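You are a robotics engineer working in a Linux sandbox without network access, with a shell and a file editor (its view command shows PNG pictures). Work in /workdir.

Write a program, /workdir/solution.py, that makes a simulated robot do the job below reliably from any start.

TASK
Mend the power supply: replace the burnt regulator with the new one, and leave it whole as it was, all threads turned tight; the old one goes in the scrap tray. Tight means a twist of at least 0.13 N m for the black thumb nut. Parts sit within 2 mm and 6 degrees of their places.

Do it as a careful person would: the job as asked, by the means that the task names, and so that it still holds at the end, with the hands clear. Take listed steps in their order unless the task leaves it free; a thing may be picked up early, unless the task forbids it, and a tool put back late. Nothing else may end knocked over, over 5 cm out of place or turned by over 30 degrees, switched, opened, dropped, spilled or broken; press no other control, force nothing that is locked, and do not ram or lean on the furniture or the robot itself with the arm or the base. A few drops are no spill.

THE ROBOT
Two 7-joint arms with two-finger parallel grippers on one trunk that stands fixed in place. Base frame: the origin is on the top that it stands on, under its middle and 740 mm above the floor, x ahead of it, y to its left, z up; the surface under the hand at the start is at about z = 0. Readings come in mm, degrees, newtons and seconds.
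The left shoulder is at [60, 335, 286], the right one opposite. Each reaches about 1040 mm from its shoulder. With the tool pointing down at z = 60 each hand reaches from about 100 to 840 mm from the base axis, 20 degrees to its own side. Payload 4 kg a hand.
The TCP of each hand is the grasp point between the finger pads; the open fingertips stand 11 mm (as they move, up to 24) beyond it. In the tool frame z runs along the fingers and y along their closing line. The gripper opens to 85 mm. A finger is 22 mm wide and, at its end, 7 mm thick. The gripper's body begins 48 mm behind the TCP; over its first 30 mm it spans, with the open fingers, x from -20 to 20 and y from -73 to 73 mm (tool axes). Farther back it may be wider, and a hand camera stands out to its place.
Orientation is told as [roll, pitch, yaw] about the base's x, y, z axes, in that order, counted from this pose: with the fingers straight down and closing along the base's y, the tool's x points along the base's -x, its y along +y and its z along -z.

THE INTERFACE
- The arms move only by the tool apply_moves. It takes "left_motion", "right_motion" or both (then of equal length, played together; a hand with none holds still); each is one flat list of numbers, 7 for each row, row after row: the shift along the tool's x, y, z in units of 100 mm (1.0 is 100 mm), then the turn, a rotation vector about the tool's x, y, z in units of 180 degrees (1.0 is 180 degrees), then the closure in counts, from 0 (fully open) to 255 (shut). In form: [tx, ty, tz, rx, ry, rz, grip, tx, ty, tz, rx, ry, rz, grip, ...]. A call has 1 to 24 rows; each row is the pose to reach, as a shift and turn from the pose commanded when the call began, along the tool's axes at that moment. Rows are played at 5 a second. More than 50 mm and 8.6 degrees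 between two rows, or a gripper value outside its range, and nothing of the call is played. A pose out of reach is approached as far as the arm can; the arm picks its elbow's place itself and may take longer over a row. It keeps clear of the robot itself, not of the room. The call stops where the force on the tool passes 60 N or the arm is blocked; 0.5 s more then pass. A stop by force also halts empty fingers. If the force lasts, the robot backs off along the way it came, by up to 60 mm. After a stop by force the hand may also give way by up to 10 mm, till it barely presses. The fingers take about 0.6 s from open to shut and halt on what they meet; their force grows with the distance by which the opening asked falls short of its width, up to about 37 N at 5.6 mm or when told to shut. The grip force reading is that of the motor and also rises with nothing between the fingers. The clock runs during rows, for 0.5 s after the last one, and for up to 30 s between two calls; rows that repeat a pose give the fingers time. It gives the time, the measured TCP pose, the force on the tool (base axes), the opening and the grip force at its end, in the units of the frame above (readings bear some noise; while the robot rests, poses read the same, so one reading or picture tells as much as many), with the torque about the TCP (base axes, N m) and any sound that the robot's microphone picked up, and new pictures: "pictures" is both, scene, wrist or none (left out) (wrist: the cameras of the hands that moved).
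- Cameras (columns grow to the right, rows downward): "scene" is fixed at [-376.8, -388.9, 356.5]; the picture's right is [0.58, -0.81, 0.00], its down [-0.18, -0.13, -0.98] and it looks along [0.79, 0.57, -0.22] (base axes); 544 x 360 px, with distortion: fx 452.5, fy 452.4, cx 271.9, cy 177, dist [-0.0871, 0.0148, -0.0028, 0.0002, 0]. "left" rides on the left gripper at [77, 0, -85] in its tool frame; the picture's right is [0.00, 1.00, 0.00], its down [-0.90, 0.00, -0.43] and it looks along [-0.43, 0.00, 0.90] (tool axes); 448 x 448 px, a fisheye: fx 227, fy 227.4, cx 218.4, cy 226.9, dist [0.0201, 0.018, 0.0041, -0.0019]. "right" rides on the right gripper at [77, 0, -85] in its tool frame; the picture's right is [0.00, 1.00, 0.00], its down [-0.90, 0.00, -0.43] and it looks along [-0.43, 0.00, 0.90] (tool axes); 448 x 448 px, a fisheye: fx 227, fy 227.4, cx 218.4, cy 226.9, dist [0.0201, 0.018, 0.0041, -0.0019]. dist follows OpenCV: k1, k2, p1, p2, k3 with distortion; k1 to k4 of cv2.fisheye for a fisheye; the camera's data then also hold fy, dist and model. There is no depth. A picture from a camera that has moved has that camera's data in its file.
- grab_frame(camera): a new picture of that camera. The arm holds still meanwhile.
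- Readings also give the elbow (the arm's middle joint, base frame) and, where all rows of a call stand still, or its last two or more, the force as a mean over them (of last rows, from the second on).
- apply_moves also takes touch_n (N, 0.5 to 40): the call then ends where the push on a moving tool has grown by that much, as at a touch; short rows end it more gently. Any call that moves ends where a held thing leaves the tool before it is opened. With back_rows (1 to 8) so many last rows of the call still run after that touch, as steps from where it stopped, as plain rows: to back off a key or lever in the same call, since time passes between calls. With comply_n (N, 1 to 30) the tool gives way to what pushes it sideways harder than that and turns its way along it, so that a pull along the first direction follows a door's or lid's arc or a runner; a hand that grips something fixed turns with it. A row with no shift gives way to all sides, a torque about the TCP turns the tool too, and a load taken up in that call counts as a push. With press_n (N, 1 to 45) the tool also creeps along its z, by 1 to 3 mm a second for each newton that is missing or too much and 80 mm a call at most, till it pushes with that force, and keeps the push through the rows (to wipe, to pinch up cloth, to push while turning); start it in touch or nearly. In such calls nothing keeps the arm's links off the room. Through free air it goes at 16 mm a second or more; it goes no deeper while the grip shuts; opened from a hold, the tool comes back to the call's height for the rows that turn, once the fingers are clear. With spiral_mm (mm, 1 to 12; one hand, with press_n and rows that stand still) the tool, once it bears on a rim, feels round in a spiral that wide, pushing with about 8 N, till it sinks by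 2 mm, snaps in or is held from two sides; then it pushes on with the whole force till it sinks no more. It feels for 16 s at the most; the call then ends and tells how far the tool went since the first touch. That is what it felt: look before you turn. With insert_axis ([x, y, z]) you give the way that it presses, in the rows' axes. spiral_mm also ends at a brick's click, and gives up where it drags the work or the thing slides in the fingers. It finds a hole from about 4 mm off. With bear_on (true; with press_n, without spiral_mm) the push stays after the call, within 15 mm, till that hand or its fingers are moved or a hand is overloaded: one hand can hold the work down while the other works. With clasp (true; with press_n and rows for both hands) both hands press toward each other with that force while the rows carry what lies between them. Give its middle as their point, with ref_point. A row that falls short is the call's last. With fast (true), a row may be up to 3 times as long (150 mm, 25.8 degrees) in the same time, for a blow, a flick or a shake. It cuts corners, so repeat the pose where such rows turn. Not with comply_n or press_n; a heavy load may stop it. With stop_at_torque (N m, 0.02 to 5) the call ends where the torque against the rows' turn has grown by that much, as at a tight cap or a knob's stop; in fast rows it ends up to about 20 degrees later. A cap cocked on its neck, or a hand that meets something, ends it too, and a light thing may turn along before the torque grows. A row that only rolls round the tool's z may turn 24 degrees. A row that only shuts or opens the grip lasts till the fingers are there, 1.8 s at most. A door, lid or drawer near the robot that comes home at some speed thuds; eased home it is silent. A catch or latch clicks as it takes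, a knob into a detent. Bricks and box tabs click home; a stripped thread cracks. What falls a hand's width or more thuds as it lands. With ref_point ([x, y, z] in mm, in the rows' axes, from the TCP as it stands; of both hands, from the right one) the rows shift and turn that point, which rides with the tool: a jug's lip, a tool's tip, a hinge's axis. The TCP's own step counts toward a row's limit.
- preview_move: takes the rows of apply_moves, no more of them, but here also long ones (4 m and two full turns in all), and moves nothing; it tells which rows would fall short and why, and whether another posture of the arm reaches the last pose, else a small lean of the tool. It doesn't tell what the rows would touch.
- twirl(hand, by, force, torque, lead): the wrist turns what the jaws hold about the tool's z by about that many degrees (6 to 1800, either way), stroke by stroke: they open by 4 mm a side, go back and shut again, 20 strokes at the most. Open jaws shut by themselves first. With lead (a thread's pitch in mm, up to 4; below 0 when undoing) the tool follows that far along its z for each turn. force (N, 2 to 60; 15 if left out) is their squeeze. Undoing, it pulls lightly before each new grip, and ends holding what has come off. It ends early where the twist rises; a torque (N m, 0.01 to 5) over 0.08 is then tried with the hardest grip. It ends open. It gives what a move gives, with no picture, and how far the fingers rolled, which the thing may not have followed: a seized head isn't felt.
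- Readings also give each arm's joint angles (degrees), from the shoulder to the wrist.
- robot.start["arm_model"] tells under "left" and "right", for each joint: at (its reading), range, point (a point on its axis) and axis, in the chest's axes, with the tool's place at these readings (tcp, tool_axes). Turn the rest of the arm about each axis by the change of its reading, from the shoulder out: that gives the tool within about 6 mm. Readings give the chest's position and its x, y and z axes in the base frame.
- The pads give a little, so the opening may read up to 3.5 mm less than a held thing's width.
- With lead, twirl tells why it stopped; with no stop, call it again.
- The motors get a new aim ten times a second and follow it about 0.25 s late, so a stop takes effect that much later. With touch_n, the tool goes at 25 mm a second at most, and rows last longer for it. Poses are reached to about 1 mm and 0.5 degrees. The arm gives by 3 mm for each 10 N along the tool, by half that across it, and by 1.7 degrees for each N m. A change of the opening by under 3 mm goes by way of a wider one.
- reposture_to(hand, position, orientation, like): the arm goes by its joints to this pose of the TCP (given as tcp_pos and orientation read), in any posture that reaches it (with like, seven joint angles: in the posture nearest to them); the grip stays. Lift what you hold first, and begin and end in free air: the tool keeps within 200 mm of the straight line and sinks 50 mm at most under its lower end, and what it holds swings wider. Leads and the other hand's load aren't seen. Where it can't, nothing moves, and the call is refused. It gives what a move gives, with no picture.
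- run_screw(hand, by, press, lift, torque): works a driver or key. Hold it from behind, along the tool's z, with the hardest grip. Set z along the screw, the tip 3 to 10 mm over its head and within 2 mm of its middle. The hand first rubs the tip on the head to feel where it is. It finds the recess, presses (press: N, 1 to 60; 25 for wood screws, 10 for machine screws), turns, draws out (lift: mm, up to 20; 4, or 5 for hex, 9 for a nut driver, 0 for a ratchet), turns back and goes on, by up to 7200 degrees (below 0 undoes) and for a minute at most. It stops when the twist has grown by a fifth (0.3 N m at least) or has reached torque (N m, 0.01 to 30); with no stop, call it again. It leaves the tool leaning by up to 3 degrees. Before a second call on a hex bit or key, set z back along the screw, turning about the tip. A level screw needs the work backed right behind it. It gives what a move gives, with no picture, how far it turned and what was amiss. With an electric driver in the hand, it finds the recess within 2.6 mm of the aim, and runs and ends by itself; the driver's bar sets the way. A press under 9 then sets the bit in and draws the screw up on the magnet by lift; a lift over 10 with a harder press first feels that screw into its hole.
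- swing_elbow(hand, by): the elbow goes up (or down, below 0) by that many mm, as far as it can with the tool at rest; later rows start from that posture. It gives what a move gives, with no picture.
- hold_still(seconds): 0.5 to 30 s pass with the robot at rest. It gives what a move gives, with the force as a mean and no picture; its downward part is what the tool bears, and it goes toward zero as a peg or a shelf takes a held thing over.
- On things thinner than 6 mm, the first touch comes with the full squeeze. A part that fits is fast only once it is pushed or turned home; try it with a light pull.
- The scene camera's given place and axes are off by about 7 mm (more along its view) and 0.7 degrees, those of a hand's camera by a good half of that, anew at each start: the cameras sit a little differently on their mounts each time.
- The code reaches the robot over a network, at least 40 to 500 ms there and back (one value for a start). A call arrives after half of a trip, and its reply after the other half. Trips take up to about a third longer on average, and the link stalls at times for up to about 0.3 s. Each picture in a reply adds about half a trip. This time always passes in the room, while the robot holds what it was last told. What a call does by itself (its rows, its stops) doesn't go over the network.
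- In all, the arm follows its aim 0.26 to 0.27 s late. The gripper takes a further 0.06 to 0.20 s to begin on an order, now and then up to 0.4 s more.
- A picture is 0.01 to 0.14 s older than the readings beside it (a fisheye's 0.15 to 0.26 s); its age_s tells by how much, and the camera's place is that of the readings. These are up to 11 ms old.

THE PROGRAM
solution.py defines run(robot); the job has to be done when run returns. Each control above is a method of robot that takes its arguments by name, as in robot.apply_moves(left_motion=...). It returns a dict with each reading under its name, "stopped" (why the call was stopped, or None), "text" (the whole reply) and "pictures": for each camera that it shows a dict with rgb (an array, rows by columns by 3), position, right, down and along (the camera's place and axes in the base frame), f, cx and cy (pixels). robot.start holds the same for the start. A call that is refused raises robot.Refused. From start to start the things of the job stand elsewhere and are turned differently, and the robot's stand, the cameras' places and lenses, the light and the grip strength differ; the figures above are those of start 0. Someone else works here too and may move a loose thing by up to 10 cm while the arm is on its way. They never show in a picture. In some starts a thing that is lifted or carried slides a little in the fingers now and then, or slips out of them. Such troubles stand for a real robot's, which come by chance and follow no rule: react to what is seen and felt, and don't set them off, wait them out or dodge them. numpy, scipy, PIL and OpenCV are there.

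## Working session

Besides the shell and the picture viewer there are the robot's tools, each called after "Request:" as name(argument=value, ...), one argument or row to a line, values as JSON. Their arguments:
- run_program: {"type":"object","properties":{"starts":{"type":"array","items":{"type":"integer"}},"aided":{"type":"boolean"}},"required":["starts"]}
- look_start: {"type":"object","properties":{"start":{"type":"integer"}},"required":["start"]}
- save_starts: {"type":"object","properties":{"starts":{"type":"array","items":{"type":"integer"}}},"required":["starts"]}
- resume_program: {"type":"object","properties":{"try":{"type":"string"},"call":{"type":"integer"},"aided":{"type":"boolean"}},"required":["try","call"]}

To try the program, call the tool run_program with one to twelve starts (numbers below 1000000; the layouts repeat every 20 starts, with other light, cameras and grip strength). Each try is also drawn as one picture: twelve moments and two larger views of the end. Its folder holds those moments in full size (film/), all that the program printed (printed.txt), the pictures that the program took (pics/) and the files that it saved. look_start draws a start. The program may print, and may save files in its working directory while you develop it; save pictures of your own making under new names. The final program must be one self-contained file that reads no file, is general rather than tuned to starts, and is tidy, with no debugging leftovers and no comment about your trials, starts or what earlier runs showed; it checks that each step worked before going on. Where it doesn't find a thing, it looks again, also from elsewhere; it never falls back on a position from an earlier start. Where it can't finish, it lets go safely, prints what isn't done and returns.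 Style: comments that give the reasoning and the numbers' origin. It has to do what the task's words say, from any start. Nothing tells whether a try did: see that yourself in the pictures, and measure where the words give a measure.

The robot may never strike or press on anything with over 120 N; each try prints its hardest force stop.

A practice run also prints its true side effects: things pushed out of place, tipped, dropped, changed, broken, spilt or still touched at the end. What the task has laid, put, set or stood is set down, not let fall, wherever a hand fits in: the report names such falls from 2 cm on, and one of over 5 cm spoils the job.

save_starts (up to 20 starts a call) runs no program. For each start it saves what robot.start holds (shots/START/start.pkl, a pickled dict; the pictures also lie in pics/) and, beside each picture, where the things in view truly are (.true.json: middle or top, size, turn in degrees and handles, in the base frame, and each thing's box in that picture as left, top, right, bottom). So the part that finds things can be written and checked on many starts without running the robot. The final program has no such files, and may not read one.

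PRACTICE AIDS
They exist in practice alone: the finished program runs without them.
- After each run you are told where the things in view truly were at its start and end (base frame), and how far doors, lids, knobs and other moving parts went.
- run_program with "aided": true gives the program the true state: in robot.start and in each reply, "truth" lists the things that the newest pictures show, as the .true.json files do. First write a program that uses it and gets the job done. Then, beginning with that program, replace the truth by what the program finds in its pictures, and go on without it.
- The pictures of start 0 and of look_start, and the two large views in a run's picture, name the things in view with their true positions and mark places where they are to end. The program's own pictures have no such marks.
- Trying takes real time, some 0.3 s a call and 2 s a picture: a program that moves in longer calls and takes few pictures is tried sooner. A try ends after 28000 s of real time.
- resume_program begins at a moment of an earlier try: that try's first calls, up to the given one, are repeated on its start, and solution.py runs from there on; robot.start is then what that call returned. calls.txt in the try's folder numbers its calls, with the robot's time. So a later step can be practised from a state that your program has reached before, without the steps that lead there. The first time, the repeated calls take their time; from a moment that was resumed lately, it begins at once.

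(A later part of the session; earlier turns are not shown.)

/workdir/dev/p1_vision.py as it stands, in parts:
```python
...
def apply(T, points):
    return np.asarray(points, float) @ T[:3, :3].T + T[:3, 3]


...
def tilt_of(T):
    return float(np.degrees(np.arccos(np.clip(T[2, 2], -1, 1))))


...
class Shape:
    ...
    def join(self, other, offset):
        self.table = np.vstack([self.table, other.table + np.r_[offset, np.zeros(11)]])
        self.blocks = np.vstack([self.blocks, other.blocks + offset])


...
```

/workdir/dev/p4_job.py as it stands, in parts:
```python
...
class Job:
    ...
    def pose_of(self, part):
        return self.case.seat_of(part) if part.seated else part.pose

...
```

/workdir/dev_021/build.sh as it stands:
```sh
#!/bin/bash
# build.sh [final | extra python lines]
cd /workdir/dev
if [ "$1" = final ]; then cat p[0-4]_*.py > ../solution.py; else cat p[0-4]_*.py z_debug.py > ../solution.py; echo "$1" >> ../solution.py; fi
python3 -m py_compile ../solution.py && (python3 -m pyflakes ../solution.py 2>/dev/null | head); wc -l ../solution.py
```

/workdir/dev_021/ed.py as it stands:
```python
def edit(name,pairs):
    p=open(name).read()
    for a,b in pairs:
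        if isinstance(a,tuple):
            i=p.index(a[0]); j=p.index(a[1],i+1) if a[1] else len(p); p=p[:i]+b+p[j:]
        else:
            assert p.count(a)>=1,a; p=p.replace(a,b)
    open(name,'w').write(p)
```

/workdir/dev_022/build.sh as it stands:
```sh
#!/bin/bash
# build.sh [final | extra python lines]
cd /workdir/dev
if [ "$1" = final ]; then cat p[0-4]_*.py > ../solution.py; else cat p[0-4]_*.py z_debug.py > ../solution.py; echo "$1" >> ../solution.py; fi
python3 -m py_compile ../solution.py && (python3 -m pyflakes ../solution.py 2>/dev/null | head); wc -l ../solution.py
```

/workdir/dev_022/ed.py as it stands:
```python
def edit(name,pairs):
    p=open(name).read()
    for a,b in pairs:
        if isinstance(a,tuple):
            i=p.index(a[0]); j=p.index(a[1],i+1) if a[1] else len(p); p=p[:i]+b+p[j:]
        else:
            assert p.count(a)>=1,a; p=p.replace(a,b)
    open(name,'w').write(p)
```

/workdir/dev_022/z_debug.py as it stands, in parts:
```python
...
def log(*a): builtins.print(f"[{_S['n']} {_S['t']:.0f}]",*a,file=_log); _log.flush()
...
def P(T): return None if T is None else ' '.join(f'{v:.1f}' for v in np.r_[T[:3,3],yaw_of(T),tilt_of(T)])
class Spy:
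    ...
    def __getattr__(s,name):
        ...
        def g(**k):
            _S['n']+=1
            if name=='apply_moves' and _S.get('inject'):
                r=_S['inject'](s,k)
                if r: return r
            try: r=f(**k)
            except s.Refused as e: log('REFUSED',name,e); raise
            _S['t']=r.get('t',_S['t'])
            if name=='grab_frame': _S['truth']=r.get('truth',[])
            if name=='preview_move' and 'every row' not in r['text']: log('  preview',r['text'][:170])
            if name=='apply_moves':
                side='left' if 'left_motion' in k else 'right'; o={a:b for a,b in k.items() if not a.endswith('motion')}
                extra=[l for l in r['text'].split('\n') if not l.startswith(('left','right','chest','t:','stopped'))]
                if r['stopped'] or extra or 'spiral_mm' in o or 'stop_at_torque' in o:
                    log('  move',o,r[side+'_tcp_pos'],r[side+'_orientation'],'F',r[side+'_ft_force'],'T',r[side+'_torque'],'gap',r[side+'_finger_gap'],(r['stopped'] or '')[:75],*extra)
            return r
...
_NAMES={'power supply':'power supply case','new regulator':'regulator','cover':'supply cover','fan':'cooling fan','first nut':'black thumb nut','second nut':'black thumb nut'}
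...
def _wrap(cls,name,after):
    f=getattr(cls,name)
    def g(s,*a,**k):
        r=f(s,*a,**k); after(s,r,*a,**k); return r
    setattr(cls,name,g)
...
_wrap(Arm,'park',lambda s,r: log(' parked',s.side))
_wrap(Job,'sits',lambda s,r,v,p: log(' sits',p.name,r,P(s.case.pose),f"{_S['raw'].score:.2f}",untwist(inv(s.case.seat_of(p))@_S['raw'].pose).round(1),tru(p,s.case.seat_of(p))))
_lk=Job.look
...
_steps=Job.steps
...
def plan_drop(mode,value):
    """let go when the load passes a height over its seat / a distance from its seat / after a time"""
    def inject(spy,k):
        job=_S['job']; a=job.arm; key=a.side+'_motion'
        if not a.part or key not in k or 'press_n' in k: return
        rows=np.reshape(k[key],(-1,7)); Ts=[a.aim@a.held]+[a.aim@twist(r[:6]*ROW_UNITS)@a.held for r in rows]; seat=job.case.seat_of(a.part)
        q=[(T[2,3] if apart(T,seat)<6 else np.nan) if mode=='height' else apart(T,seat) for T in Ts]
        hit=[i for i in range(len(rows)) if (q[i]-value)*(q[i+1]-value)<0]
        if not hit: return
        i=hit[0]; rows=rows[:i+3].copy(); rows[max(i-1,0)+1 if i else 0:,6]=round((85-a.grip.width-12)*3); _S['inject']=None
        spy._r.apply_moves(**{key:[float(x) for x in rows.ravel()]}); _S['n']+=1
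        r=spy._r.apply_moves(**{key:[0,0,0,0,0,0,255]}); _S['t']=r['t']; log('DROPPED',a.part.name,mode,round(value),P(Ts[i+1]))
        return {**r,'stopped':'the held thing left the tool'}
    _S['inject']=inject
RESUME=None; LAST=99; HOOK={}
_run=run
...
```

```bash
cd /workdir; ls runs | wc -l; ls runs/022_start81; cat runs/022_start81/printed.txt
```

```text
74
calls.txt
film
film.png
log.txt
looks.pkl
pics
printed.txt
solution.py
state_0_0.pkl
state_113_2.pkl
state_206_3.pkl
state_218_3.pkl
state_23_1.pkl
[218] Trying again: the cover slipped out.
[270] Stopped: the cover is nowhere to be seen. Not done: take off the cover; take off the fan; take off the heat sink; put the burnt regulator in the scrap tray; fit the new regulator; fit the heat sink; fit the fan; fit the cover; screw the first nut tight; screw the second nut tight.
```

```bash
cd /workdir/dev; cat > e19.py <<'EOF'
from ed import edit
edit('z_debug.py',[
("""    if name=='preview_move' and 'every row' not in r['text']""","""    if name=='preview_move' and 'every row' not in r['text']"""),
("""_wrap(Job,'sits',lambda s,r,v,p: log(""","""def _tr(part):
    return ' | '.join(f"{t['centre']} t{t['tilt']} y{t['yaw']}" for t in _S['truth'] if t['name']==_NAMES.get(part.name,part.name) and 'centre' in t)
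def _mid(p,T): return apply(T,(0,0,p.size[2]/2)).round(1)
_wrap(Hunt,'result',lambda s,r: log(' hunt',s.part.name,len(s.views),r and f"{r.score:.2f} n{r.count} {_mid(s.part,r.pose)} t{tilt_of(r.pose):.0f}",'TRUE',_tr(s.part)))
_wrap(Job,'note',lambda s,r,v,p,T: log(' note',p.name,'askew' if p.lost else 'standing',P(p.pose)))
def _G(g,T):
    t=T@g.pose; return f"w{g.width} plain {g.plain} rest {tilt_of(g.rest):.0f} tool {P(t)} z-of-x {t[2,0]:.2f} z-of-y {t[2,1]:.2f}"
_wrap(Job,'choose_grip',lambda s,r,p,g: log(' grip',p.name,s.arm.side,_G(r,s.pose_of(p))))
_wrap(Job,'sits',lambda s,r,v,p,**k: log("""),
("""        hit=[i for i in range(len(rows)) if (q[i]-value)*(q[i+1]-value)<0]
""","""        if mode=='rows':
            q=_S.get('rows',0)+np.arange(len(rows)+1); _S['rows']=q[-1]
        hit=[i for i in range(len(rows)) if (q[i]-value)*(q[i+1]-value)<0]
"""),
("    _S['inject']=inject\n","    _S['inject']=inject; _S['rows']=0\n"),
("""if not a.part or key not in k or 'press_n' in k: return""","""if not a.part or key not in k or 'press_n' in k or a.opening: return"""),
])
EOF
python3 e19.py; cat > x_drop2.py <<'EOF'
def _rng(job): return _S.setdefault('rng',np.random.default_rng(int(abs(job.robot.start['right_tcp_pos'][0]*1000+job.robot.start['left_tcp_pos'][1]*77))+SEED))
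def dropper(i):
    def f(job,part=None):
        rng=_rng(job)
        if 'plan' not in _S: _S['plan']=list(rng.choice(DROPS,COUNT,replace=False)); log('PLAN',_S['plan'])
        if i in _S['plan']:
            _S['plan'].remove(i); plan_drop('rows',int(rng.uniform(*ROWS[i>6]))+0.5)
        name,g,a=list(_steps(job))[i]
        r=g(*a); _S['inject']=None; return r
    return f
SEED=0; DROPS=[1,2,3,4,5,6]; COUNT=2; ROWS=[(4,20),(3,36)]
HOOK={i:dropper(i) for i in range(1,13)}
EOF
./build.sh "$(cat x_drop2.py; echo 'LAST=6')"
```

```text
1826 ../solution.py
```

Request:
run_program(
  starts=[100,101,102,103,104,105,106,107,108,109,110,111],
  aided=true,
)

```text
start 100: the program ran to its end; ended at 823 s after 409 calls; force stops 0; side effects: none; picture: runs/023_start100/film.png
truly, at the start (base frame, mm): power supply case middle [285.0, 149.0, 55.0], turned -100.0 degrees; regulator middle [160.0, 57.0, 7.0], turned 171.0 degrees; supply cover middle [290.0, 148.0, 84.0], turned -100.0 degrees; black thumb nut middle [299.0, 199.0, 109.0], turned -100.0 degrees; black thumb nut middle [282.0, 96.0, 109.0], turned -100.0 degrees; scrap tray top [307.0, -84.0, 4.0], turned -44.0 degrees; oscilloscope time knob middle [576.0, 489.0, 115.0], turned to 0.0 degrees (shut 0.0, open 270.0); oscilloscope scale knob middle [574.0, 531.0, 115.0], turned to 0.0 degrees (shut 0.0, open 270.0); oscilloscope level knob middle [575.0, 511.0, 72.0], turned to 0.0 degrees (shut 0.0, open 270.0); sixth socket switch middle [756.0, 405.0, 337.0], turned to 7.0 degrees (shut -7.0, open 7.0); fifth socket switch middle [756.0, 435.0, 337.0], turned to -7.0 degrees (shut -7.0, open 7.0); scrap tray middle [307.0, -84.0, 13.0], turned -44.0 degrees; power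 supply leaflet middle [565.0, 116.0, 133.0], turned -93.0 degrees; oscilloscope middle [644.0, 620.0, 80.0], turned -87.0 degrees
truly, at the end (base frame, mm): power supply case middle [285.0, 149.0, 55.0], turned -100.0 degrees; regulator middle [160.0, 57.0, 7.0], turned 171.0 degrees; heat sink middle [420.0, -196.0, 14.0], turned -120.0 degrees; cooling fan middle [372.0, 19.0, 8.0], turned 120.0 degrees; supply cover middle [47.0, 162.0, 36.0], turned 90.0 degrees; black thumb nut middle [144.0, 152.0, 6.0], turned 72.0 degrees; black thumb nut middle [192.0, -27.0, 6.0], turned 9.0 degrees; burnt regulator middle [308.0, -83.0, 11.0], turned -134.0 degrees; scrap tray top [307.0, -84.0, 4.0], turned -44.0 degrees; scrap tray middle [307.0, -84.0, 13.0], turned -44.0 degrees; oscilloscope scale knob middle [574.0, 531.0, 115.0], turned to 0.0 degrees (shut 0.0, open 270.0); oscilloscope time knob middle [576.0, 489.0, 115.0], turned to 0.0 degrees (shut 0.0, open 270.0); power supply leaflet middle [565.0, 116.0, 133.0], turned -93.0 degrees; oscilloscope level knob middle [575.0, 511.0, 72.0], turned to 0.0 degrees (shut 0.0, open 270.0); oscilloscope middle [644.0, 620.0, 80.0], turned -87.0 degrees; tool box lid middle [613.0, -380.0, 167.0], turned to -0.0 degrees (shut 0.0, open 105.0)
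truly, parts that move: oscilloscope time knob turns from 0 (shut) to 270 (open) degrees: 0 at the start, 0 to 0 on the way, 0 at the end; oscilloscope scale knob turns from 0 (shut) to 270 (open) degrees: 0 at the start, 0 to 0 on the way, 0 at the end; oscilloscope level knob turns from 0 (shut) to 270 (open) degrees: 0 at the start, 0 to 0 on the way, 0 at the end; sixth socket switch turns from -7 (shut) to 7 (open) degrees: 7 at the start, 7 to 7 on the way, 7 at the end; fifth socket switch turns from -7 (shut) to 7 (open) degrees: -7 at the start, -7 to -7 on the way, -7 at the end; tool box lid turns from 0 (shut) to 105 (open) degrees: -0 at the start, -0 to -0 on the way, -0 at the end
[250] Trying again: the fan slipped out.
[317] Trying again: the heat sink slipped out.
[359] Trying again: the heat sink needs another look.
[408] Done: the new regulator is in, the supply is closed, and the burnt one is in the scrap tray.

start 101: the program ran to its end; ended at 797 s after 470 calls; force stops 0; side effects: none; picture: runs/023_start101/film.png
truly, at the start (base frame, mm): power supply case middle [274.0, 233.0, 55.0], turned -92.0 degrees; regulator middle [354.0, 48.0, 7.0], turned -39.0 degrees; supply cover middle [280.0, 233.0, 84.0], turned -92.0 degrees; black thumb nut middle [282.0, 285.0, 109.0], turned -92.0 degrees; black thumb nut middle [278.0, 181.0, 109.0], turned -92.0 degrees; scrap tray top [434.0, -160.0, 4.0], turned -90.0 degrees; oscilloscope scale knob middle [674.0, 531.0, 115.0], turned to 0.0 degrees (shut 0.0, open 270.0); power supply leaflet middle [537.0, 183.0, 133.0], turned -88.0 degrees; oscilloscope time knob middle [676.0, 489.0, 115.0], turned to 0.0 degrees (shut 0.0, open 270.0); oscilloscope level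 knob middle [675.0, 511.0, 72.0], turned to 0.0 degrees (shut 0.0, open 270.0); oscilloscope middle [744.0, 620.0, 80.0], turned -87.0 degrees; scrap tray middle [434.0, -160.0, 13.0], turned -90.0 degrees; fifth socket switch middle [856.0, 435.0, 337.0], turned to -7.0 degrees (shut -7.0, open 7.0); sixth socket switch middle [856.0, 405.0, 337.0], turned to 7.0 degrees (shut -7.0, open 7.0)
truly, at the end (base frame, mm): power supply case middle [275.0, 233.0, 55.0], turned -92.0 degrees; regulator middle [354.0, 48.0, 7.0], turned -39.0 degrees; heat sink middle [129.0, 256.0, 14.0], turned -110.0 degrees; cooling fan middle [323.0, -62.0, 8.0], turned 150.0 degrees; supply cover middle [216.0, 20.0, 36.0], turned -30.0 degrees; black thumb nut middle [145.0, 151.0, 6.0], turned 72.0 degrees; black thumb nut middle [284.0, 123.0, 6.0], turned 80.0 degrees; burnt regulator middle [281.0, 232.0, 55.0], turned -92.0 degrees; scrap tray top [434.0, -160.0, 4.0], turned -90.0 degrees; power supply leaflet middle [537.0, 183.0, 133.0], turned -88.0 degrees; scrap tray middle [434.0, -160.0, 13.0], turned -90.0 degrees; oscilloscope scale knob middle [674.0, 531.0, 115.0], turned to 0.0 degrees (shut 0.0, open 270.0); oscilloscope time knob middle [676.0, 489.0, 115.0], turned to 0.0 degrees (shut 0.0, open 270.0)
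truly, parts that move: oscilloscope scale knob turns from 0 (shut) to 270 (open) degrees: 0 at the start, 0 to 0 on the way, 0 at the end; oscilloscope time knob turns from 0 (shut) to 270 (open) degrees: 0 at the start, 0 to 0 on the way, 0 at the end; oscilloscope level knob turns from 0 (shut) to 270 (open) degrees: 0 at the start, 0 to 0 on the way, 0 at the end; fifth socket switch turns from -7 (shut) to 7 (open) degrees: -7 at the start, -7 to -7 on the way, -7 at the end; sixth socket switch turns from -7 (shut) to 7 (open) degrees: 7 at the start, 7 to 7 on the way, 7 at the end; tool box lid turns from 0 (shut) to 105 (open) degrees: -0 at the start, -0 to -0 on the way, -0 at the end
[208] Trying again: the second nut slipped out.
[295] Trying again: the heat sink slipped out.
[469] Stopped: the heat sink is nowhere to be seen. Not done: take off the heat sink; put the burnt regulator in the scrap tray.

start 102: the program ran to its end; ended at 1167 s after 585 calls; force stops 0; side effects: none; picture: runs/023_start102/film.png
truly, at the start (base frame, mm): power supply case middle [327.0, 224.0, 55.0], turned -47.0 degrees; regulator middle [281.0, -35.0, 7.0], turned -12.0 degrees; supply cover middle [332.0, 228.0, 84.0], turned -47.0 degrees; black thumb nut middle [296.0, 266.0, 109.0], turned -47.0 degrees; black thumb nut middle [367.0, 190.0, 109.0], turned -47.0 degrees; scrap tray top [384.0, -60.0, 4.0], turned -90.0 degrees; scrap tray middle [384.0, -60.0, 13.0], turned -90.0 degrees; power supply leaflet middle [647.0, 189.0, 133.0], turned -90.0 degrees; oscilloscope time knob middle [626.0, 589.0, 115.0], turned to 0.0 degrees (shut 0.0, open 270.0); oscilloscope scale knob middle [624.0, 631.0, 115.0], turned to 0.0 degrees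 (shut 0.0, open 270.0); oscilloscope level knob middle [625.0, 611.0, 72.0], turned to 0.0 degrees (shut 0.0, open 270.0); sixth socket switch middle [806.0, 505.0, 337.0], turned to 7.0 degrees (shut -7.0, open 7.0); tool box lid middle [663.0, -280.0, 167.0], turned to -0.0 degrees (shut 0.0, open 105.0)
truly, at the end (base frame, mm): power supply case middle [326.0, 223.0, 55.0], turned -46.0 degrees; regulator middle [281.0, -35.0, 7.0], turned -12.0 degrees; heat sink middle [330.0, 227.0, 76.0], turned -46.0 degrees; cooling fan middle [330.0, 227.0, 91.0], turned -46.0 degrees; supply cover middle [245.0, 73.0, 66.0], turned -54.0 degrees; black thumb nut middle [420.0, 93.0, 6.0], turned -124.0 degrees; black thumb nut middle [155.0, 152.0, 6.0], turned 36.0 degrees; scrap tray top [384.0, -60.0, 4.0], turned -90.0 degrees; tool box lid middle [663.0, -280.0, 167.0], turned to -0.0 degrees (shut 0.0, open 105.0); oscilloscope time knob middle [626.0, 589.0, 115.0], turned to 0.0 degrees (shut 0.0, open 270.0); oscilloscope scale knob middle [624.0, 631.0, 115.0], turned to 0.0 degrees (shut 0.0, open 270.0); tool box middle [664.0, -280.0, 62.0], turned -92.0 degrees; oscilloscope level knob middle [625.0, 611.0, 72.0], turned to 0.0 degrees (shut 0.0, open 270.0); scrap tray middle [384.0, -60.0, 13.0], turned -90.0 degrees
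truly, parts that move: oscilloscope time knob turns from 0 (shut) to 270 (open) degrees: 0 at the start, 0 to 0 on the way, 0 at the end; oscilloscope scale knob turns from 0 (shut) to 270 (open) degrees: 0 at the start, 0 to 0 on the way, 0 at the end; oscilloscope level knob turns from 0 (shut) to 270 (open) degrees: 0 at the start, 0 to 0 on the way, 0 at the end; sixth socket switch turns from -7 (shut) to 7 (open) degrees: 7 at the start, 7 to 7 on the way, 7 at the end; tool box lid turns from 0 (shut) to 105 (open) degrees: -0 at the start, -0 to -0 on the way, -0 at the end
[217] Trying again: the cover slipped out.
[259] Trying again: the cover needs another look.
[285] Trying again: the hand was stopped.
[310] Trying again: the hand was stopped.
[335] Trying again: the hand was stopped.
[360] Trying again: the hand was stopped.
[385] Trying again: the hand was stopped.
[410] Trying again: the hand was stopped.
[435] Trying again: the hand was stopped.
[460] Trying again: the hand was stopped.
[485] Trying again: the hand was stopped.
[510] Trying again: the hand was stopped.
[535] Trying again: the hand was stopped.
[560] Trying again: the hand was stopped.
[585] Trying again: the hand was stopped.
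[585] Stopped: the step went wrong fifteen times. Not done: take off the cover; take off the fan; take off the heat sink; put the burnt regulator in the scrap tray.

start 103: the program ran to its end; ended at 351 s after 184 calls; force stops 0; side effects: none; picture: runs/023_start103/film.png
truly, at the start (base frame, mm): power supply case middle [235.0, 141.0, 55.0], turned -119.0 degrees; regulator middle [264.0, -29.0, 7.0], turned -117.0 degrees; supply cover middle [241.0, 138.0, 84.0], turned -119.0 degrees; black thumb nut middle [266.0, 184.0, 109.0], turned -119.0 degrees; black thumb nut middle [215.0, 93.0, 109.0], turned -119.0 degrees; scrap tray top [384.0, -160.0, 4.0], turned -90.0 degrees; oscilloscope time knob middle [626.0, 489.0, 115.0], turned to 0.0 degrees (shut 0.0, open 270.0); oscilloscope scale knob middle [624.0, 531.0, 115.0], turned to 0.0 degrees (shut 0.0, open 270.0); oscilloscope level knob middle [625.0, 511.0, 72.0], turned to 0.0 degrees (shut 0.0, open 270.0); fifth socket switch middle [806.0, 435.0, 337.0], turned to -7.0 degrees (shut -7.0, open 7.0); sixth socket switch middle [806.0, 405.0, 337.0], turned to 7.0 degrees (shut -7.0, open 7.0); power supply leaflet middle [625.0, 53.0, 133.0], turned -88.0 degrees; scrap tray middle [384.0, -160.0, 13.0], turned -90.0 degrees; oscilloscope middle [694.0, 620.0, 80.0], turned -87.0 degrees
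truly, at the end (base frame, mm): power supply case middle [235.0, 141.0, 55.0], turned -119.0 degrees; regulator middle [264.0, -29.0, 7.0], turned -117.0 degrees; supply cover middle [241.0, 138.0, 84.0], turned -119.0 degrees; black thumb nut middle [260.0, 195.0, 114.0], turned 16.0 degrees; black thumb nut middle [215.0, 93.0, 109.0], turned -119.0 degrees; scrap tray top [384.0, -160.0, 4.0], turned -90.0 degrees; power supply leaflet middle [625.0, 53.0, 133.0], turned -88.0 degrees; tool box lid middle [663.0, -380.0, 167.0], turned to -0.0 degrees (shut 0.0, open 105.0)
truly, parts that move: oscilloscope time knob turns from 0 (shut) to 270 (open) degrees: 0 at the start, 0 to 0 on the way, 0 at the end; oscilloscope scale knob turns from 0 (shut) to 270 (open) degrees: 0 at the start, 0 to 0 on the way, 0 at the end; oscilloscope level knob turns from 0 (shut) to 270 (open) degrees: 0 at the start, 0 to 0 on the way, 0 at the end; fifth socket switch turns from -7 (shut) to 7 (open) degrees: -7 at the start, -7 to -7 on the way, -7 at the end; sixth socket switch turns from -7 (shut) to 7 (open) degrees: 7 at the start, 7 to 7 on the way, 7 at the end; tool box lid turns from 0 (shut) to 105 (open) degrees: -0 at the start, -0 to -0 on the way, -0 at the end
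[109] Trying again: the first nut slipped out.
[173] Stopped: there is no room on the bench for the first nut. Not done: take off the first nut; take off the second nut; take off the cover; take off the fan; take off the heat sink; put the burnt regulator in the scrap tray.

start 104: the program ran to its end; ended at 1065 s after 502 calls; force stops 0; side effects: none; picture: runs/023_start104/film.png
truly, at the start (base frame, mm): power supply case middle [284.0, 233.0, 55.0], turned -114.0 degrees; regulator middle [194.0, -42.0, 7.0], turned 133.0 degrees; supply cover middle [290.0, 230.0, 84.0], turned -114.0 degrees; black thumb nut middle [311.0, 278.0, 109.0], turned -114.0 degrees; black thumb nut middle [269.0, 183.0, 109.0], turned -114.0 degrees; scrap tray top [352.0, 27.0, 4.0], turned -170.0 degrees; scrap tray middle [352.0, 27.0, 13.0], turned -170.0 degrees; power supply leaflet middle [577.0, 4.0, 133.0], turned -91.0 degrees; oscilloscope scale knob middle [674.0, 481.0, 115.0], turned to 0.0 degrees (shut 0.0, open 270.0); oscilloscope time knob middle [676.0, 439.0, 115.0], turned to 0.0 degrees (shut 0.0, open 270.0); oscilloscope level knob middle [675.0, 461.0, 72.0], turned to 0.0 degrees (shut 0.0, open 270.0); oscilloscope middle [744.0, 570.0, 80.0], turned -87.0 degrees; oscilloscope power button middle [669.0, 691.0, 19.0], slid to -0.0 (shut 0.0, open 2.0)
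truly, at the end (base frame, mm): 
truly, parts that move: oscilloscope scale knob turns from 0 (shut) to 270 (open) degrees: 0 at the start, 0 to 0 on the way, 0 at the end; oscilloscope time knob turns from 0 (shut) to 270 (open) degrees: 0 at the start, 0 to 0 on the way, 0 at the end; oscilloscope level knob turns from 0 (shut) to 270 (open) degrees: 0 at the start, 0 to 0 on the way, 0 at the end; oscilloscope power button slides from 0 (shut) to 2 (open) mm: -0 at the start, -0 to -0 on the way, -0 at the end
[201] Trying again: the second nut slipped out.
[239] Trying again: the second nut needs another look.
[278] Trying again: the second nut needs another look.
[318] Trying again: the second nut needs another look.
[355] Trying again: the second nut needs another look.
[416] Trying again: the fan slipped out.
[501] Done: the new regulator is in, the supply is closed, and the burnt one is in the scrap tray.

start 105: the program ran to its end; ended at 856 s after 488 calls; force stops 0; side effects: none; picture: runs/023_start105/film.png
truly, at the start (base frame, mm): power supply case middle [445.0, 241.0, 55.0], turned -76.0 degrees; regulator middle [279.0, -47.0, 7.0], turned 174.0 degrees; supply cover middle [450.0, 243.0, 84.0], turned -76.0 degrees; black thumb nut middle [438.0, 293.0, 109.0], turned -76.0 degrees; black thumb nut middle [463.0, 192.0, 109.0], turned -76.0 degrees; scrap tray top [413.0, -37.0, 4.0], turned 170.0 degrees; scrap tray middle [413.0, -37.0, 13.0], turned 170.0 degrees; oscilloscope time knob middle [676.0, 539.0, 115.0], turned to 0.0 degrees (shut 0.0, open 270.0); oscilloscope scale knob middle [674.0, 581.0, 115.0], turned to 0.0 degrees (shut 0.0, open 270.0); oscilloscope level knob middle [675.0, 561.0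, 72.0], turned to 0.0 degrees (shut 0.0, open 270.0); power supply leaflet middle [684.0, 161.0, 133.0], turned -82.0 degrees; oscilloscope middle [744.0, 670.0, 80.0], turned -87.0 degrees
truly, at the end (base frame, mm): power supply case middle [444.0, 241.0, 55.0], turned -76.0 degrees; regulator middle [279.0, -47.0, 7.0], turned 174.0 degrees; heat sink middle [492.0, 476.0, 14.0], turned 30.0 degrees; cooling fan middle [359.0, -184.0, 8.0], turned 1.0 degrees; supply cover middle [360.0, 404.0, 36.0], turned -150.0 degrees; black thumb nut middle [444.0, 80.0, 6.0], turned -105.0 degrees; black thumb nut middle [323.0, 152.0, 6.0], turned -156.0 degrees; burnt regulator middle [414.0, -38.0, 11.0], turned -54.0 degrees; scrap tray top [413.0, -37.0, 4.0], turned 170.0 degrees; scrap tray middle [413.0, -37.0, 13.0], turned 170.0 degrees; power supply leaflet middle [684.0, 161.0, 133.0], turned -82.0 degrees; tool box lid middle [713.0, -330.0, 167.0], turned to -0.0 degrees (shut 0.0, open 105.0)
truly, parts that move: oscilloscope time knob turns from 0 (shut) to 270 (open) degrees: 0 at the start, 0 to 0 on the way, 0 at the end; oscilloscope scale knob turns from 0 (shut) to 270 (open) degrees: 0 at the start, 0 to 0 on the way, 0 at the end; oscilloscope level knob turns from 0 (shut) to 270 (open) degrees: 0 at the start, 0 to 0 on the way, 0 at the end; tool box lid turns from 0 (shut) to 105 (open) degrees: -0 at the start, -0 to -0 on the way, -0 at the end; oscilloscope power button slides from 0 (shut) to 2 (open) mm: -0 at the start, -0 to -0 on the way, -0 at the end
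[242] Trying again: the fan slipped out.
[331] Trying again: the fan needs another look.
[378] Trying again: the fan needs another look.
[443] Trying again: the burnt regulator slipped out.
[487] Done: the new regulator is in, the supply is closed, and the burnt one is in the scrap tray.

start 106: the program ran to its end; ended at 1094 s after 538 calls; force stops 0; side effects: none; picture: runs/023_start106/film.png
truly, at the start (base frame, mm): power supply case middle [196.0, 91.0, 55.0], turned -66.0 degrees; regulator middle [394.0, -157.0, 7.0], turned 104.0 degrees; supply cover middle [202.0, 94.0, 84.0], turned -66.0 degrees; black thumb nut middle [181.0, 141.0, 109.0], turned -66.0 degrees; black thumb nut middle [223.0, 46.0, 109.0], turned -66.0 degrees; scrap tray top [434.0, -310.0, 4.0], turned -90.0 degrees; power supply leaflet middle [589.0, 70.0, 133.0], turned -96.0 degrees; oscilloscope time knob middle [676.0, 339.0, 115.0], turned to 0.0 degrees (shut 0.0, open 270.0); oscilloscope scale knob middle [674.0, 381.0, 115.0], turned to 0.0 degrees (shut 0.0, open 270.0); scrap tray middle [434.0, -310.0, 13.0], turned -90.0 degrees; oscilloscope level knob middle [675.0, 361.0, 72.0], turned to 0.0 degrees (shut 0.0, open 270.0)
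truly, at the end (base frame, mm): power supply case middle [195.0, 91.0, 55.0], turned -66.0 degrees; regulator middle [394.0, -157.0, 7.0], turned 104.0 degrees; heat sink middle [144.0, -148.0, 14.0], turned -90.0 degrees; cooling fan middle [227.0, -64.0, 8.0], turned -60.0 degrees; supply cover middle [386.0, 33.0, 36.0], turned -89.0 degrees; black thumb nut middle [323.0, 163.0, 6.0], turned -61.0 degrees; black thumb nut middle [277.0, 251.0, 6.0], turned -22.0 degrees; burnt regulator middle [433.0, -309.0, 11.0], turned -179.0 degrees; scrap tray top [434.0, -310.0, 4.0], turned -90.0 degrees; scrap tray middle [434.0, -310.0, 13.0], turned -90.0 degrees; tool box lid middle [713.0, -530.0, 167.0], turned to -0.0 degrees (shut 0.0, open 105.0); tool box middle [714.0, -530.0, 62.0], turned -92.0 degrees
truly, parts that move: oscilloscope time knob turns from 0 (shut) to 270 (open) degrees: 0 at the start, 0 to 0 on the way, 0 at the end; oscilloscope scale knob turns from 0 (shut) to 270 (open) degrees: 0 at the start, 0 to 0 on the way, 0 at the end; oscilloscope level knob turns from 0 (shut) to 270 (open) degrees: 0 at the start, 0 to 0 on the way, 0 at the end; tool box lid turns from 0 (shut) to 105 (open) degrees: -0 at the start, -0 to -0 on the way, -0 at the end
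[225] Trying again: the cover slipped out.
[319] Trying again: the cover needs another look.
[350] Trying again: the cover slipped out.
[389] Trying again: the cover needs another look.
[480] Trying again: the burnt regulator slipped out.
[508] Trying again: the burnt regulator has moved.
[514] Trying again: the burnt regulator was not where it was last seen.
[537] Done: the new regulator is in, the supply is closed, and the burnt one is in the scrap tray.

start 107: the program ran to its end; ended at 661 s after 373 calls; force stops 0; side effects: supply burnt was dropped, not set down; picture: runs/023_start107/film.png
truly, at the start (base frame, mm): power supply case middle [264.0, 27.0, 55.0], turned -69.0 degrees; regulator middle [175.0, -150.0, 7.0], turned 122.0 degrees; supply cover middle [270.0, 29.0, 84.0], turned -69.0 degrees; black thumb nut middle [251.0, 77.0, 109.0], turned -69.0 degrees; black thumb nut middle [289.0, -20.0, 109.0], turned -69.0 degrees; scrap tray top [307.0, -163.0, 4.0], turned -85.0 degrees; power supply leaflet middle [552.0, 48.0, 133.0], turned -69.0 degrees; scrap tray middle [307.0, -163.0, 13.0], turned -85.0 degrees; oscilloscope time knob middle [576.0, 389.0, 115.0], turned to 0.0 degrees (shut 0.0, open 270.0); tool box lid middle [613.0, -480.0, 167.0], turned to -0.0 degrees (shut 0.0, open 105.0); oscilloscope scale knob middle [574.0, 431.0, 115.0], turned to 0.0 degrees (shut 0.0, open 270.0); oscilloscope level knob middle [575.0, 411.0, 72.0], turned to 0.0 degrees (shut 0.0, open 270.0); tool box middle [614.0, -480.0, 62.0], turned -92.0 degrees
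truly, at the end (base frame, mm): power supply case middle [264.0, 26.0, 55.0], turned -70.0 degrees; regulator middle [175.0, -150.0, 7.0], turned 122.0 degrees; heat sink middle [361.0, 356.0, 14.0], turned 119.0 degrees; cooling fan middle [84.0, -124.0, 8.0], turned -30.0 degrees; supply cover middle [432.0, -100.0, 36.0], turned 120.0 degrees; black thumb nut middle [168.0, -64.0, 6.0], turned -118.0 degrees; black thumb nut middle [337.0, -86.0, 6.0], turned 13.0 degrees; burnt regulator middle [308.0, -163.0, 11.0], turned -85.0 degrees; scrap tray top [307.0, -163.0, 4.0], turned -85.0 degrees; scrap tray middle [307.0, -163.0, 13.0], turned -85.0 degrees; tool box lid middle [613.0, -480.0, 167.0], turned to -0.0 degrees (shut 0.0, open 105.0); power supply leaflet middle [552.0, 48.0, 133.0], turned -69.0 degrees; tool box middle [614.0, -480.0, 62.0], turned -92.0 degrees
truly, parts that move: oscilloscope time knob turns from 0 (shut) to 270 (open) degrees: 0 at the start, 0 to 0 on the way, 0 at the end; tool box lid turns from 0 (shut) to 105 (open) degrees: -0 at the start, -0 to -0 on the way, -0 at the end; oscilloscope scale knob turns from 0 (shut) to 270 (open) degrees: 0 at the start, 0 to 0 on the way, 0 at the end; oscilloscope level knob turns from 0 (shut) to 270 (open) degrees: 0 at the start, 0 to 0 on the way, 0 at the end; oscilloscope power button slides from 0 (shut) to 2 (open) mm: -0 at the start, -0 to -0 on the way, -0 at the end
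[196] Trying again: the second nut slipped out.
[309] Trying again: the burnt regulator slipped out.
[372] Done: the new regulator is in, the supply is closed, and the burnt one is in the scrap tray.

start 108: the program ran to its end; ended at 711 s after 360 calls; force stops 0; side effects: none; picture: runs/023_start108/film.png
truly, at the start (base frame, mm): power supply case middle [389.0, 138.0, 55.0], turned -95.0 degrees; regulator middle [383.0, -17.0, 7.0], turned 103.0 degrees; supply cover middle [395.0, 137.0, 84.0], turned -95.0 degrees; black thumb nut middle [399.0, 189.0, 109.0], turned -95.0 degrees; black thumb nut middle [391.0, 86.0, 109.0], turned -95.0 degrees; scrap tray top [303.0, -171.0, 4.0], turned 164.0 degrees; scrap tray middle [303.0, -171.0, 13.0], turned 164.0 degrees; oscilloscope time knob middle [676.0, 439.0, 115.0], turned to 0.0 degrees (shut 0.0, open 270.0); oscilloscope scale knob middle [674.0, 481.0, 115.0], turned to 0.0 degrees (shut 0.0, open 270.0); oscilloscope level knob middle [675.0, 461.0, 72.0], turned to 0.0 degrees (shut 0.0, open 270.0); power supply leaflet middle [683.0, 86.0, 133.0], turned -80.0 degrees
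truly, at the end (base frame, mm): power supply case middle [389.0, 137.0, 55.0], turned -95.0 degrees; regulator middle [383.0, -17.0, 7.0], turned 103.0 degrees; heat sink middle [518.0, 331.0, 14.0], turned -122.0 degrees; cooling fan middle [275.0, -40.0, 8.0], turned -90.0 degrees; supply cover middle [239.0, 91.0, 36.0], turned -90.0 degrees; black thumb nut middle [480.0, -15.0, 6.0], turned -75.0 degrees; black thumb nut middle [396.0, 296.0, 6.0], turned 84.0 degrees; burnt regulator middle [303.0, -173.0, 11.0], turned -60.0 degrees; scrap tray top [303.0, -171.0, 4.0], turned 164.0 degrees; scrap tray middle [303.0, -171.0, 13.0], turned 164.0 degrees
truly, parts that move: oscilloscope time knob turns from 0 (shut) to 270 (open) degrees: 0 at the start, 0 to 0 on the way, 0 at the end; oscilloscope scale knob turns from 0 (shut) to 270 (open) degrees: 0 at the start, 0 to 0 on the way, 0 at the end; oscilloscope level knob turns from 0 (shut) to 270 (open) degrees: 0 at the start, 0 to 0 on the way, 0 at the end; tool box lid turns from 0 (shut) to 105 (open) degrees: -0 at the start, -0 to -0 on the way, -0 at the end; oscilloscope power button slides from 0 (shut) to 2 (open) mm: -0 at the start, -0 to -0 on the way, -0 at the end
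[210] Trying again: the cover slipped out.
[274] Trying again: the heat sink slipped out.
[314] Trying again: the heat sink needs another look.
[359] Done: the new regulator is in, the supply is closed, and the burnt one is in the scrap tray.

start 109: the program ran to its end; ended at 594 s after 328 calls; force stops 0; side effects: none; picture: runs/023_start109/film.png
truly, at the start (base frame, mm): power supply case middle [304.0, -57.0, 55.0], turned 10.0 degrees; regulator middle [71.0, -80.0, 7.0], turned -17.0 degrees; supply cover middle [303.0, -51.0, 84.0], turned 10.0 degrees; black thumb nut middle [252.0, -61.0, 109.0], turned 10.0 degrees; black thumb nut middle [354.0, -42.0, 109.0], turned 10.0 degrees; scrap tray top [16.0, 160.0, 4.0], turned 90.0 degrees
truly, at the end (base frame, mm): power supply case middle [303.0, -57.0, 55.0], turned 10.0 degrees; regulator middle [71.0, -80.0, 7.0], turned -17.0 degrees; heat sink middle [336.0, 163.0, 14.0], turned 60.0 degrees; cooling fan middle [165.0, 106.0, 8.0], turned 93.0 degrees; supply cover middle [338.0, -209.0, 36.0], turned 0.0 degrees; black thumb nut middle [388.0, 78.0, 6.0], turned 116.0 degrees; black thumb nut middle [264.0, 93.0, 6.0], turned 106.0 degrees; burnt regulator middle [17.0, 160.0, 11.0], turned 44.0 degrees; scrap tray top [16.0, 160.0, 4.0], turned 90.0 degrees; scrap tray middle [16.0, 160.0, 13.0], turned 90.0 degrees; tool box lid middle [-263.0, 380.0, 167.0], turned to -0.0 degrees (shut 0.0, open 105.0); tool box middle [-264.0, 380.0, 62.0], turned 88.0 degrees
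truly, parts that move: tool box lid turns from 0 (shut) to 105 (open) degrees: -0 at the start, -0 to -0 on the way, -0 at the end
[196] Trying again: the second nut slipped out.
[256] Trying again: the fan slipped out.
[327] Done: the new regulator is in, the supply is closed, and the burnt one is in the scrap tray.

start 110: the program ran to its end; ended at 576 s after 330 calls; force stops 0; side effects: none; picture: runs/023_start110/film.png
truly, at the start (base frame, mm): power supply case middle [133.0, 130.0, 55.0], turned -105.0 degrees; regulator middle [277.0, -248.0, 7.0], turned -89.0 degrees; supply cover middle [139.0, 129.0, 84.0], turned -105.0 degrees; black thumb nut middle [153.0, 179.0, 109.0], turned -105.0 degrees; black thumb nut middle [126.0, 79.0, 109.0], turned -105.0 degrees; scrap tray top [282.0, -105.0, 4.0], turned 54.0 degrees; oscilloscope scale knob middle [574.0, 481.0, 115.0], turned to 0.0 degrees (shut 0.0, open 270.0); oscilloscope time knob middle [576.0, 439.0, 115.0], turned to 0.0 degrees (shut 0.0, open 270.0); oscilloscope level knob middle [575.0, 461.0, 72.0], turned to 0.0 degrees (shut 0.0, open 270.0); power supply leaflet middle [593.0, 49.0, 133.0], turned -89.0 degrees; scrap tray middle [282.0, -105.0, 13.0], turned 54.0 degrees; oscilloscope middle [644.0, 570.0, 80.0], turned -87.0 degrees; fifth socket switch middle [756.0, 385.0, 337.0], turned to -7.0 degrees (shut -7.0, open 7.0); sixth socket switch middle [756.0, 355.0, 337.0], turned to 7.0 degrees (shut -7.0, open 7.0); oscilloscope power button middle [569.0, 691.0, 19.0], slid to -0.0 (shut 0.0, open 2.0)
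truly, at the end (base frame, mm): power supply case middle [135.0, 130.0, 55.0], turned -105.0 degrees; regulator middle [277.0, -248.0, 7.0], turned -89.0 degrees; heat sink middle [182.0, -1.0, 14.0], turned 169.0 degrees; cooling fan middle [321.0, 44.0, 8.0], turned -92.0 degrees; supply cover middle [359.0, 165.0, 36.0], turned 150.0 degrees; black thumb nut middle [286.0, 92.0, 6.0], turned -126.0 degrees; black thumb nut middle [264.0, 249.0, 6.0], turned -76.0 degrees; burnt regulator middle [283.0, -104.0, 11.0], turned -126.0 degrees; scrap tray top [282.0, -105.0, 4.0], turned 54.0 degrees; scrap tray middle [282.0, -105.0, 13.0], turned 54.0 degrees; oscilloscope scale knob middle [574.0, 481.0, 115.0], turned to 0.0 degrees (shut 0.0, open 270.0); oscilloscope time knob middle [576.0, 439.0, 115.0], turned to 0.0 degrees (shut 0.0, open 270.0); power supply leaflet middle [593.0, 49.0, 133.0], turned -89.0 degrees; oscilloscope level knob middle [575.0, 461.0, 72.0], turned to 0.0 degrees (shut 0.0, open 270.0); oscilloscope middle [644.0, 570.0, 80.0], turned -87.0 degrees
truly, parts that move: oscilloscope scale knob turns from 0 (shut) to 270 (open) degrees: 0 at the start, 0 to 0 on the way, 0 at the end; oscilloscope time knob turns from 0 (shut) to 270 (open) degrees: 0 at the start, 0 to 0 on the way, 0 at the end; oscilloscope level knob turns from 0 (shut) to 270 (open) degrees: 0 at the start, 0 to 0 on the way, 0 at the end; fifth socket switch turns from -7 (shut) to 7 (open) degrees: -7 at the start, -7 to -7 on the way, -7 at the end; sixth socket switch turns from -7 (shut) to 7 (open) degrees: 7 at the start, 7 to 7 on the way, 7 at the end; oscilloscope power button slides from 0 (shut) to 2 (open) mm: -0 at the start, -0 to -0 on the way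, -0 at the end
[246] Trying again: the fan slipped out.
[286] Trying again: the heat sink slipped out.
[329] Done: the new regulator is in, the supply is closed, and the burnt one is in the scrap tray.

start 111: the program ran to its end; ended at 1431 s after 627 calls; force stops 0; side effects: none; picture: runs/023_start111/film.png
truly, at the start (base frame, mm): power supply case middle [344.0, 230.0, 55.0], turned -22.0 degrees; regulator middle [216.0, 52.0, 7.0], turned -60.0 degrees; supply cover middle [346.0, 236.0, 84.0], turned -22.0 degrees; black thumb nut middle [298.0, 255.0, 109.0], turned -22.0 degrees; black thumb nut middle [395.0, 217.0, 109.0], turned -22.0 degrees; scrap tray top [358.0, 3.0, 4.0], turned 95.0 degrees; scrap tray middle [358.0, 3.0, 13.0], turned 95.0 degrees; power supply leaflet middle [641.0, 122.0, 133.0], turned -97.0 degrees; oscilloscope time knob middle [676.0, 539.0, 115.0], turned to 0.0 degrees (shut 0.0, open 270.0); oscilloscope scale knob middle [674.0, 581.0, 115.0], turned to 0.0 degrees (shut 0.0, open 270.0); oscilloscope level knob middle [675.0, 561.0, 72.0], turned to 0.0 degrees (shut 0.0, open 270.0)
truly, at the end (base frame, mm): power supply case middle [344.0, 230.0, 55.0], turned -21.0 degrees; regulator middle [216.0, 52.0, 7.0], turned -60.0 degrees; heat sink middle [228.0, -64.0, 14.0], turned 61.0 degrees; cooling fan middle [179.0, 225.0, 8.0], turned -180.0 degrees; supply cover middle [467.0, 141.0, 36.0], turned 60.0 degrees; black thumb nut middle [168.0, 127.0, 6.0], turned 53.0 degrees; black thumb nut middle [250.0, 99.0, 6.0], turned 151.0 degrees; burnt regulator middle [361.0, 4.0, 11.0], turned 50.0 degrees; scrap tray top [358.0, 3.0, 4.0], turned 95.0 degrees; scrap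 tray middle [358.0, 3.0, 13.0], turned 95.0 degrees; power supply leaflet middle [641.0, 122.0, 133.0], turned -97.0 degrees; oscilloscope scale knob middle [674.0, 581.0, 115.0], turned to 0.0 degrees (shut 0.0, open 270.0); oscilloscope time knob middle [676.0, 539.0, 115.0], turned to 0.0 degrees (shut 0.0, open 270.0)
truly, parts that move: oscilloscope time knob turns from 0 (shut) to 270 (open) degrees: 0 at the start, 0 to 0 on the way, 0 at the end; oscilloscope scale knob turns from 0 (shut) to 270 (open) degrees: 0 at the start, 0 to 0 on the way, 0 at the end; oscilloscope level knob turns from 0 (shut) to 270 (open) degrees: 0 at the start, 0 to 0 on the way, 0 at the end; tool box lid turns from 0 (shut) to 105 (open) degrees: -0 at the start, -0 to -0 on the way, -0 at the end
[210] Trying again: the second nut slipped out.
[351] Trying again: the burnt regulator slipped out.
[412] Trying again: the burnt regulator needs another look.
[452] Trying again: the burnt regulator needs another look.
[494] Trying again: the burnt regulator needs another look.
[540] Trying again: the burnt regulator needs another look.
[578] Trying again: the burnt regulator needs another look.
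[626] Done: the new regulator is in, the supply is closed, and the burnt one is in the scrap tray.
```

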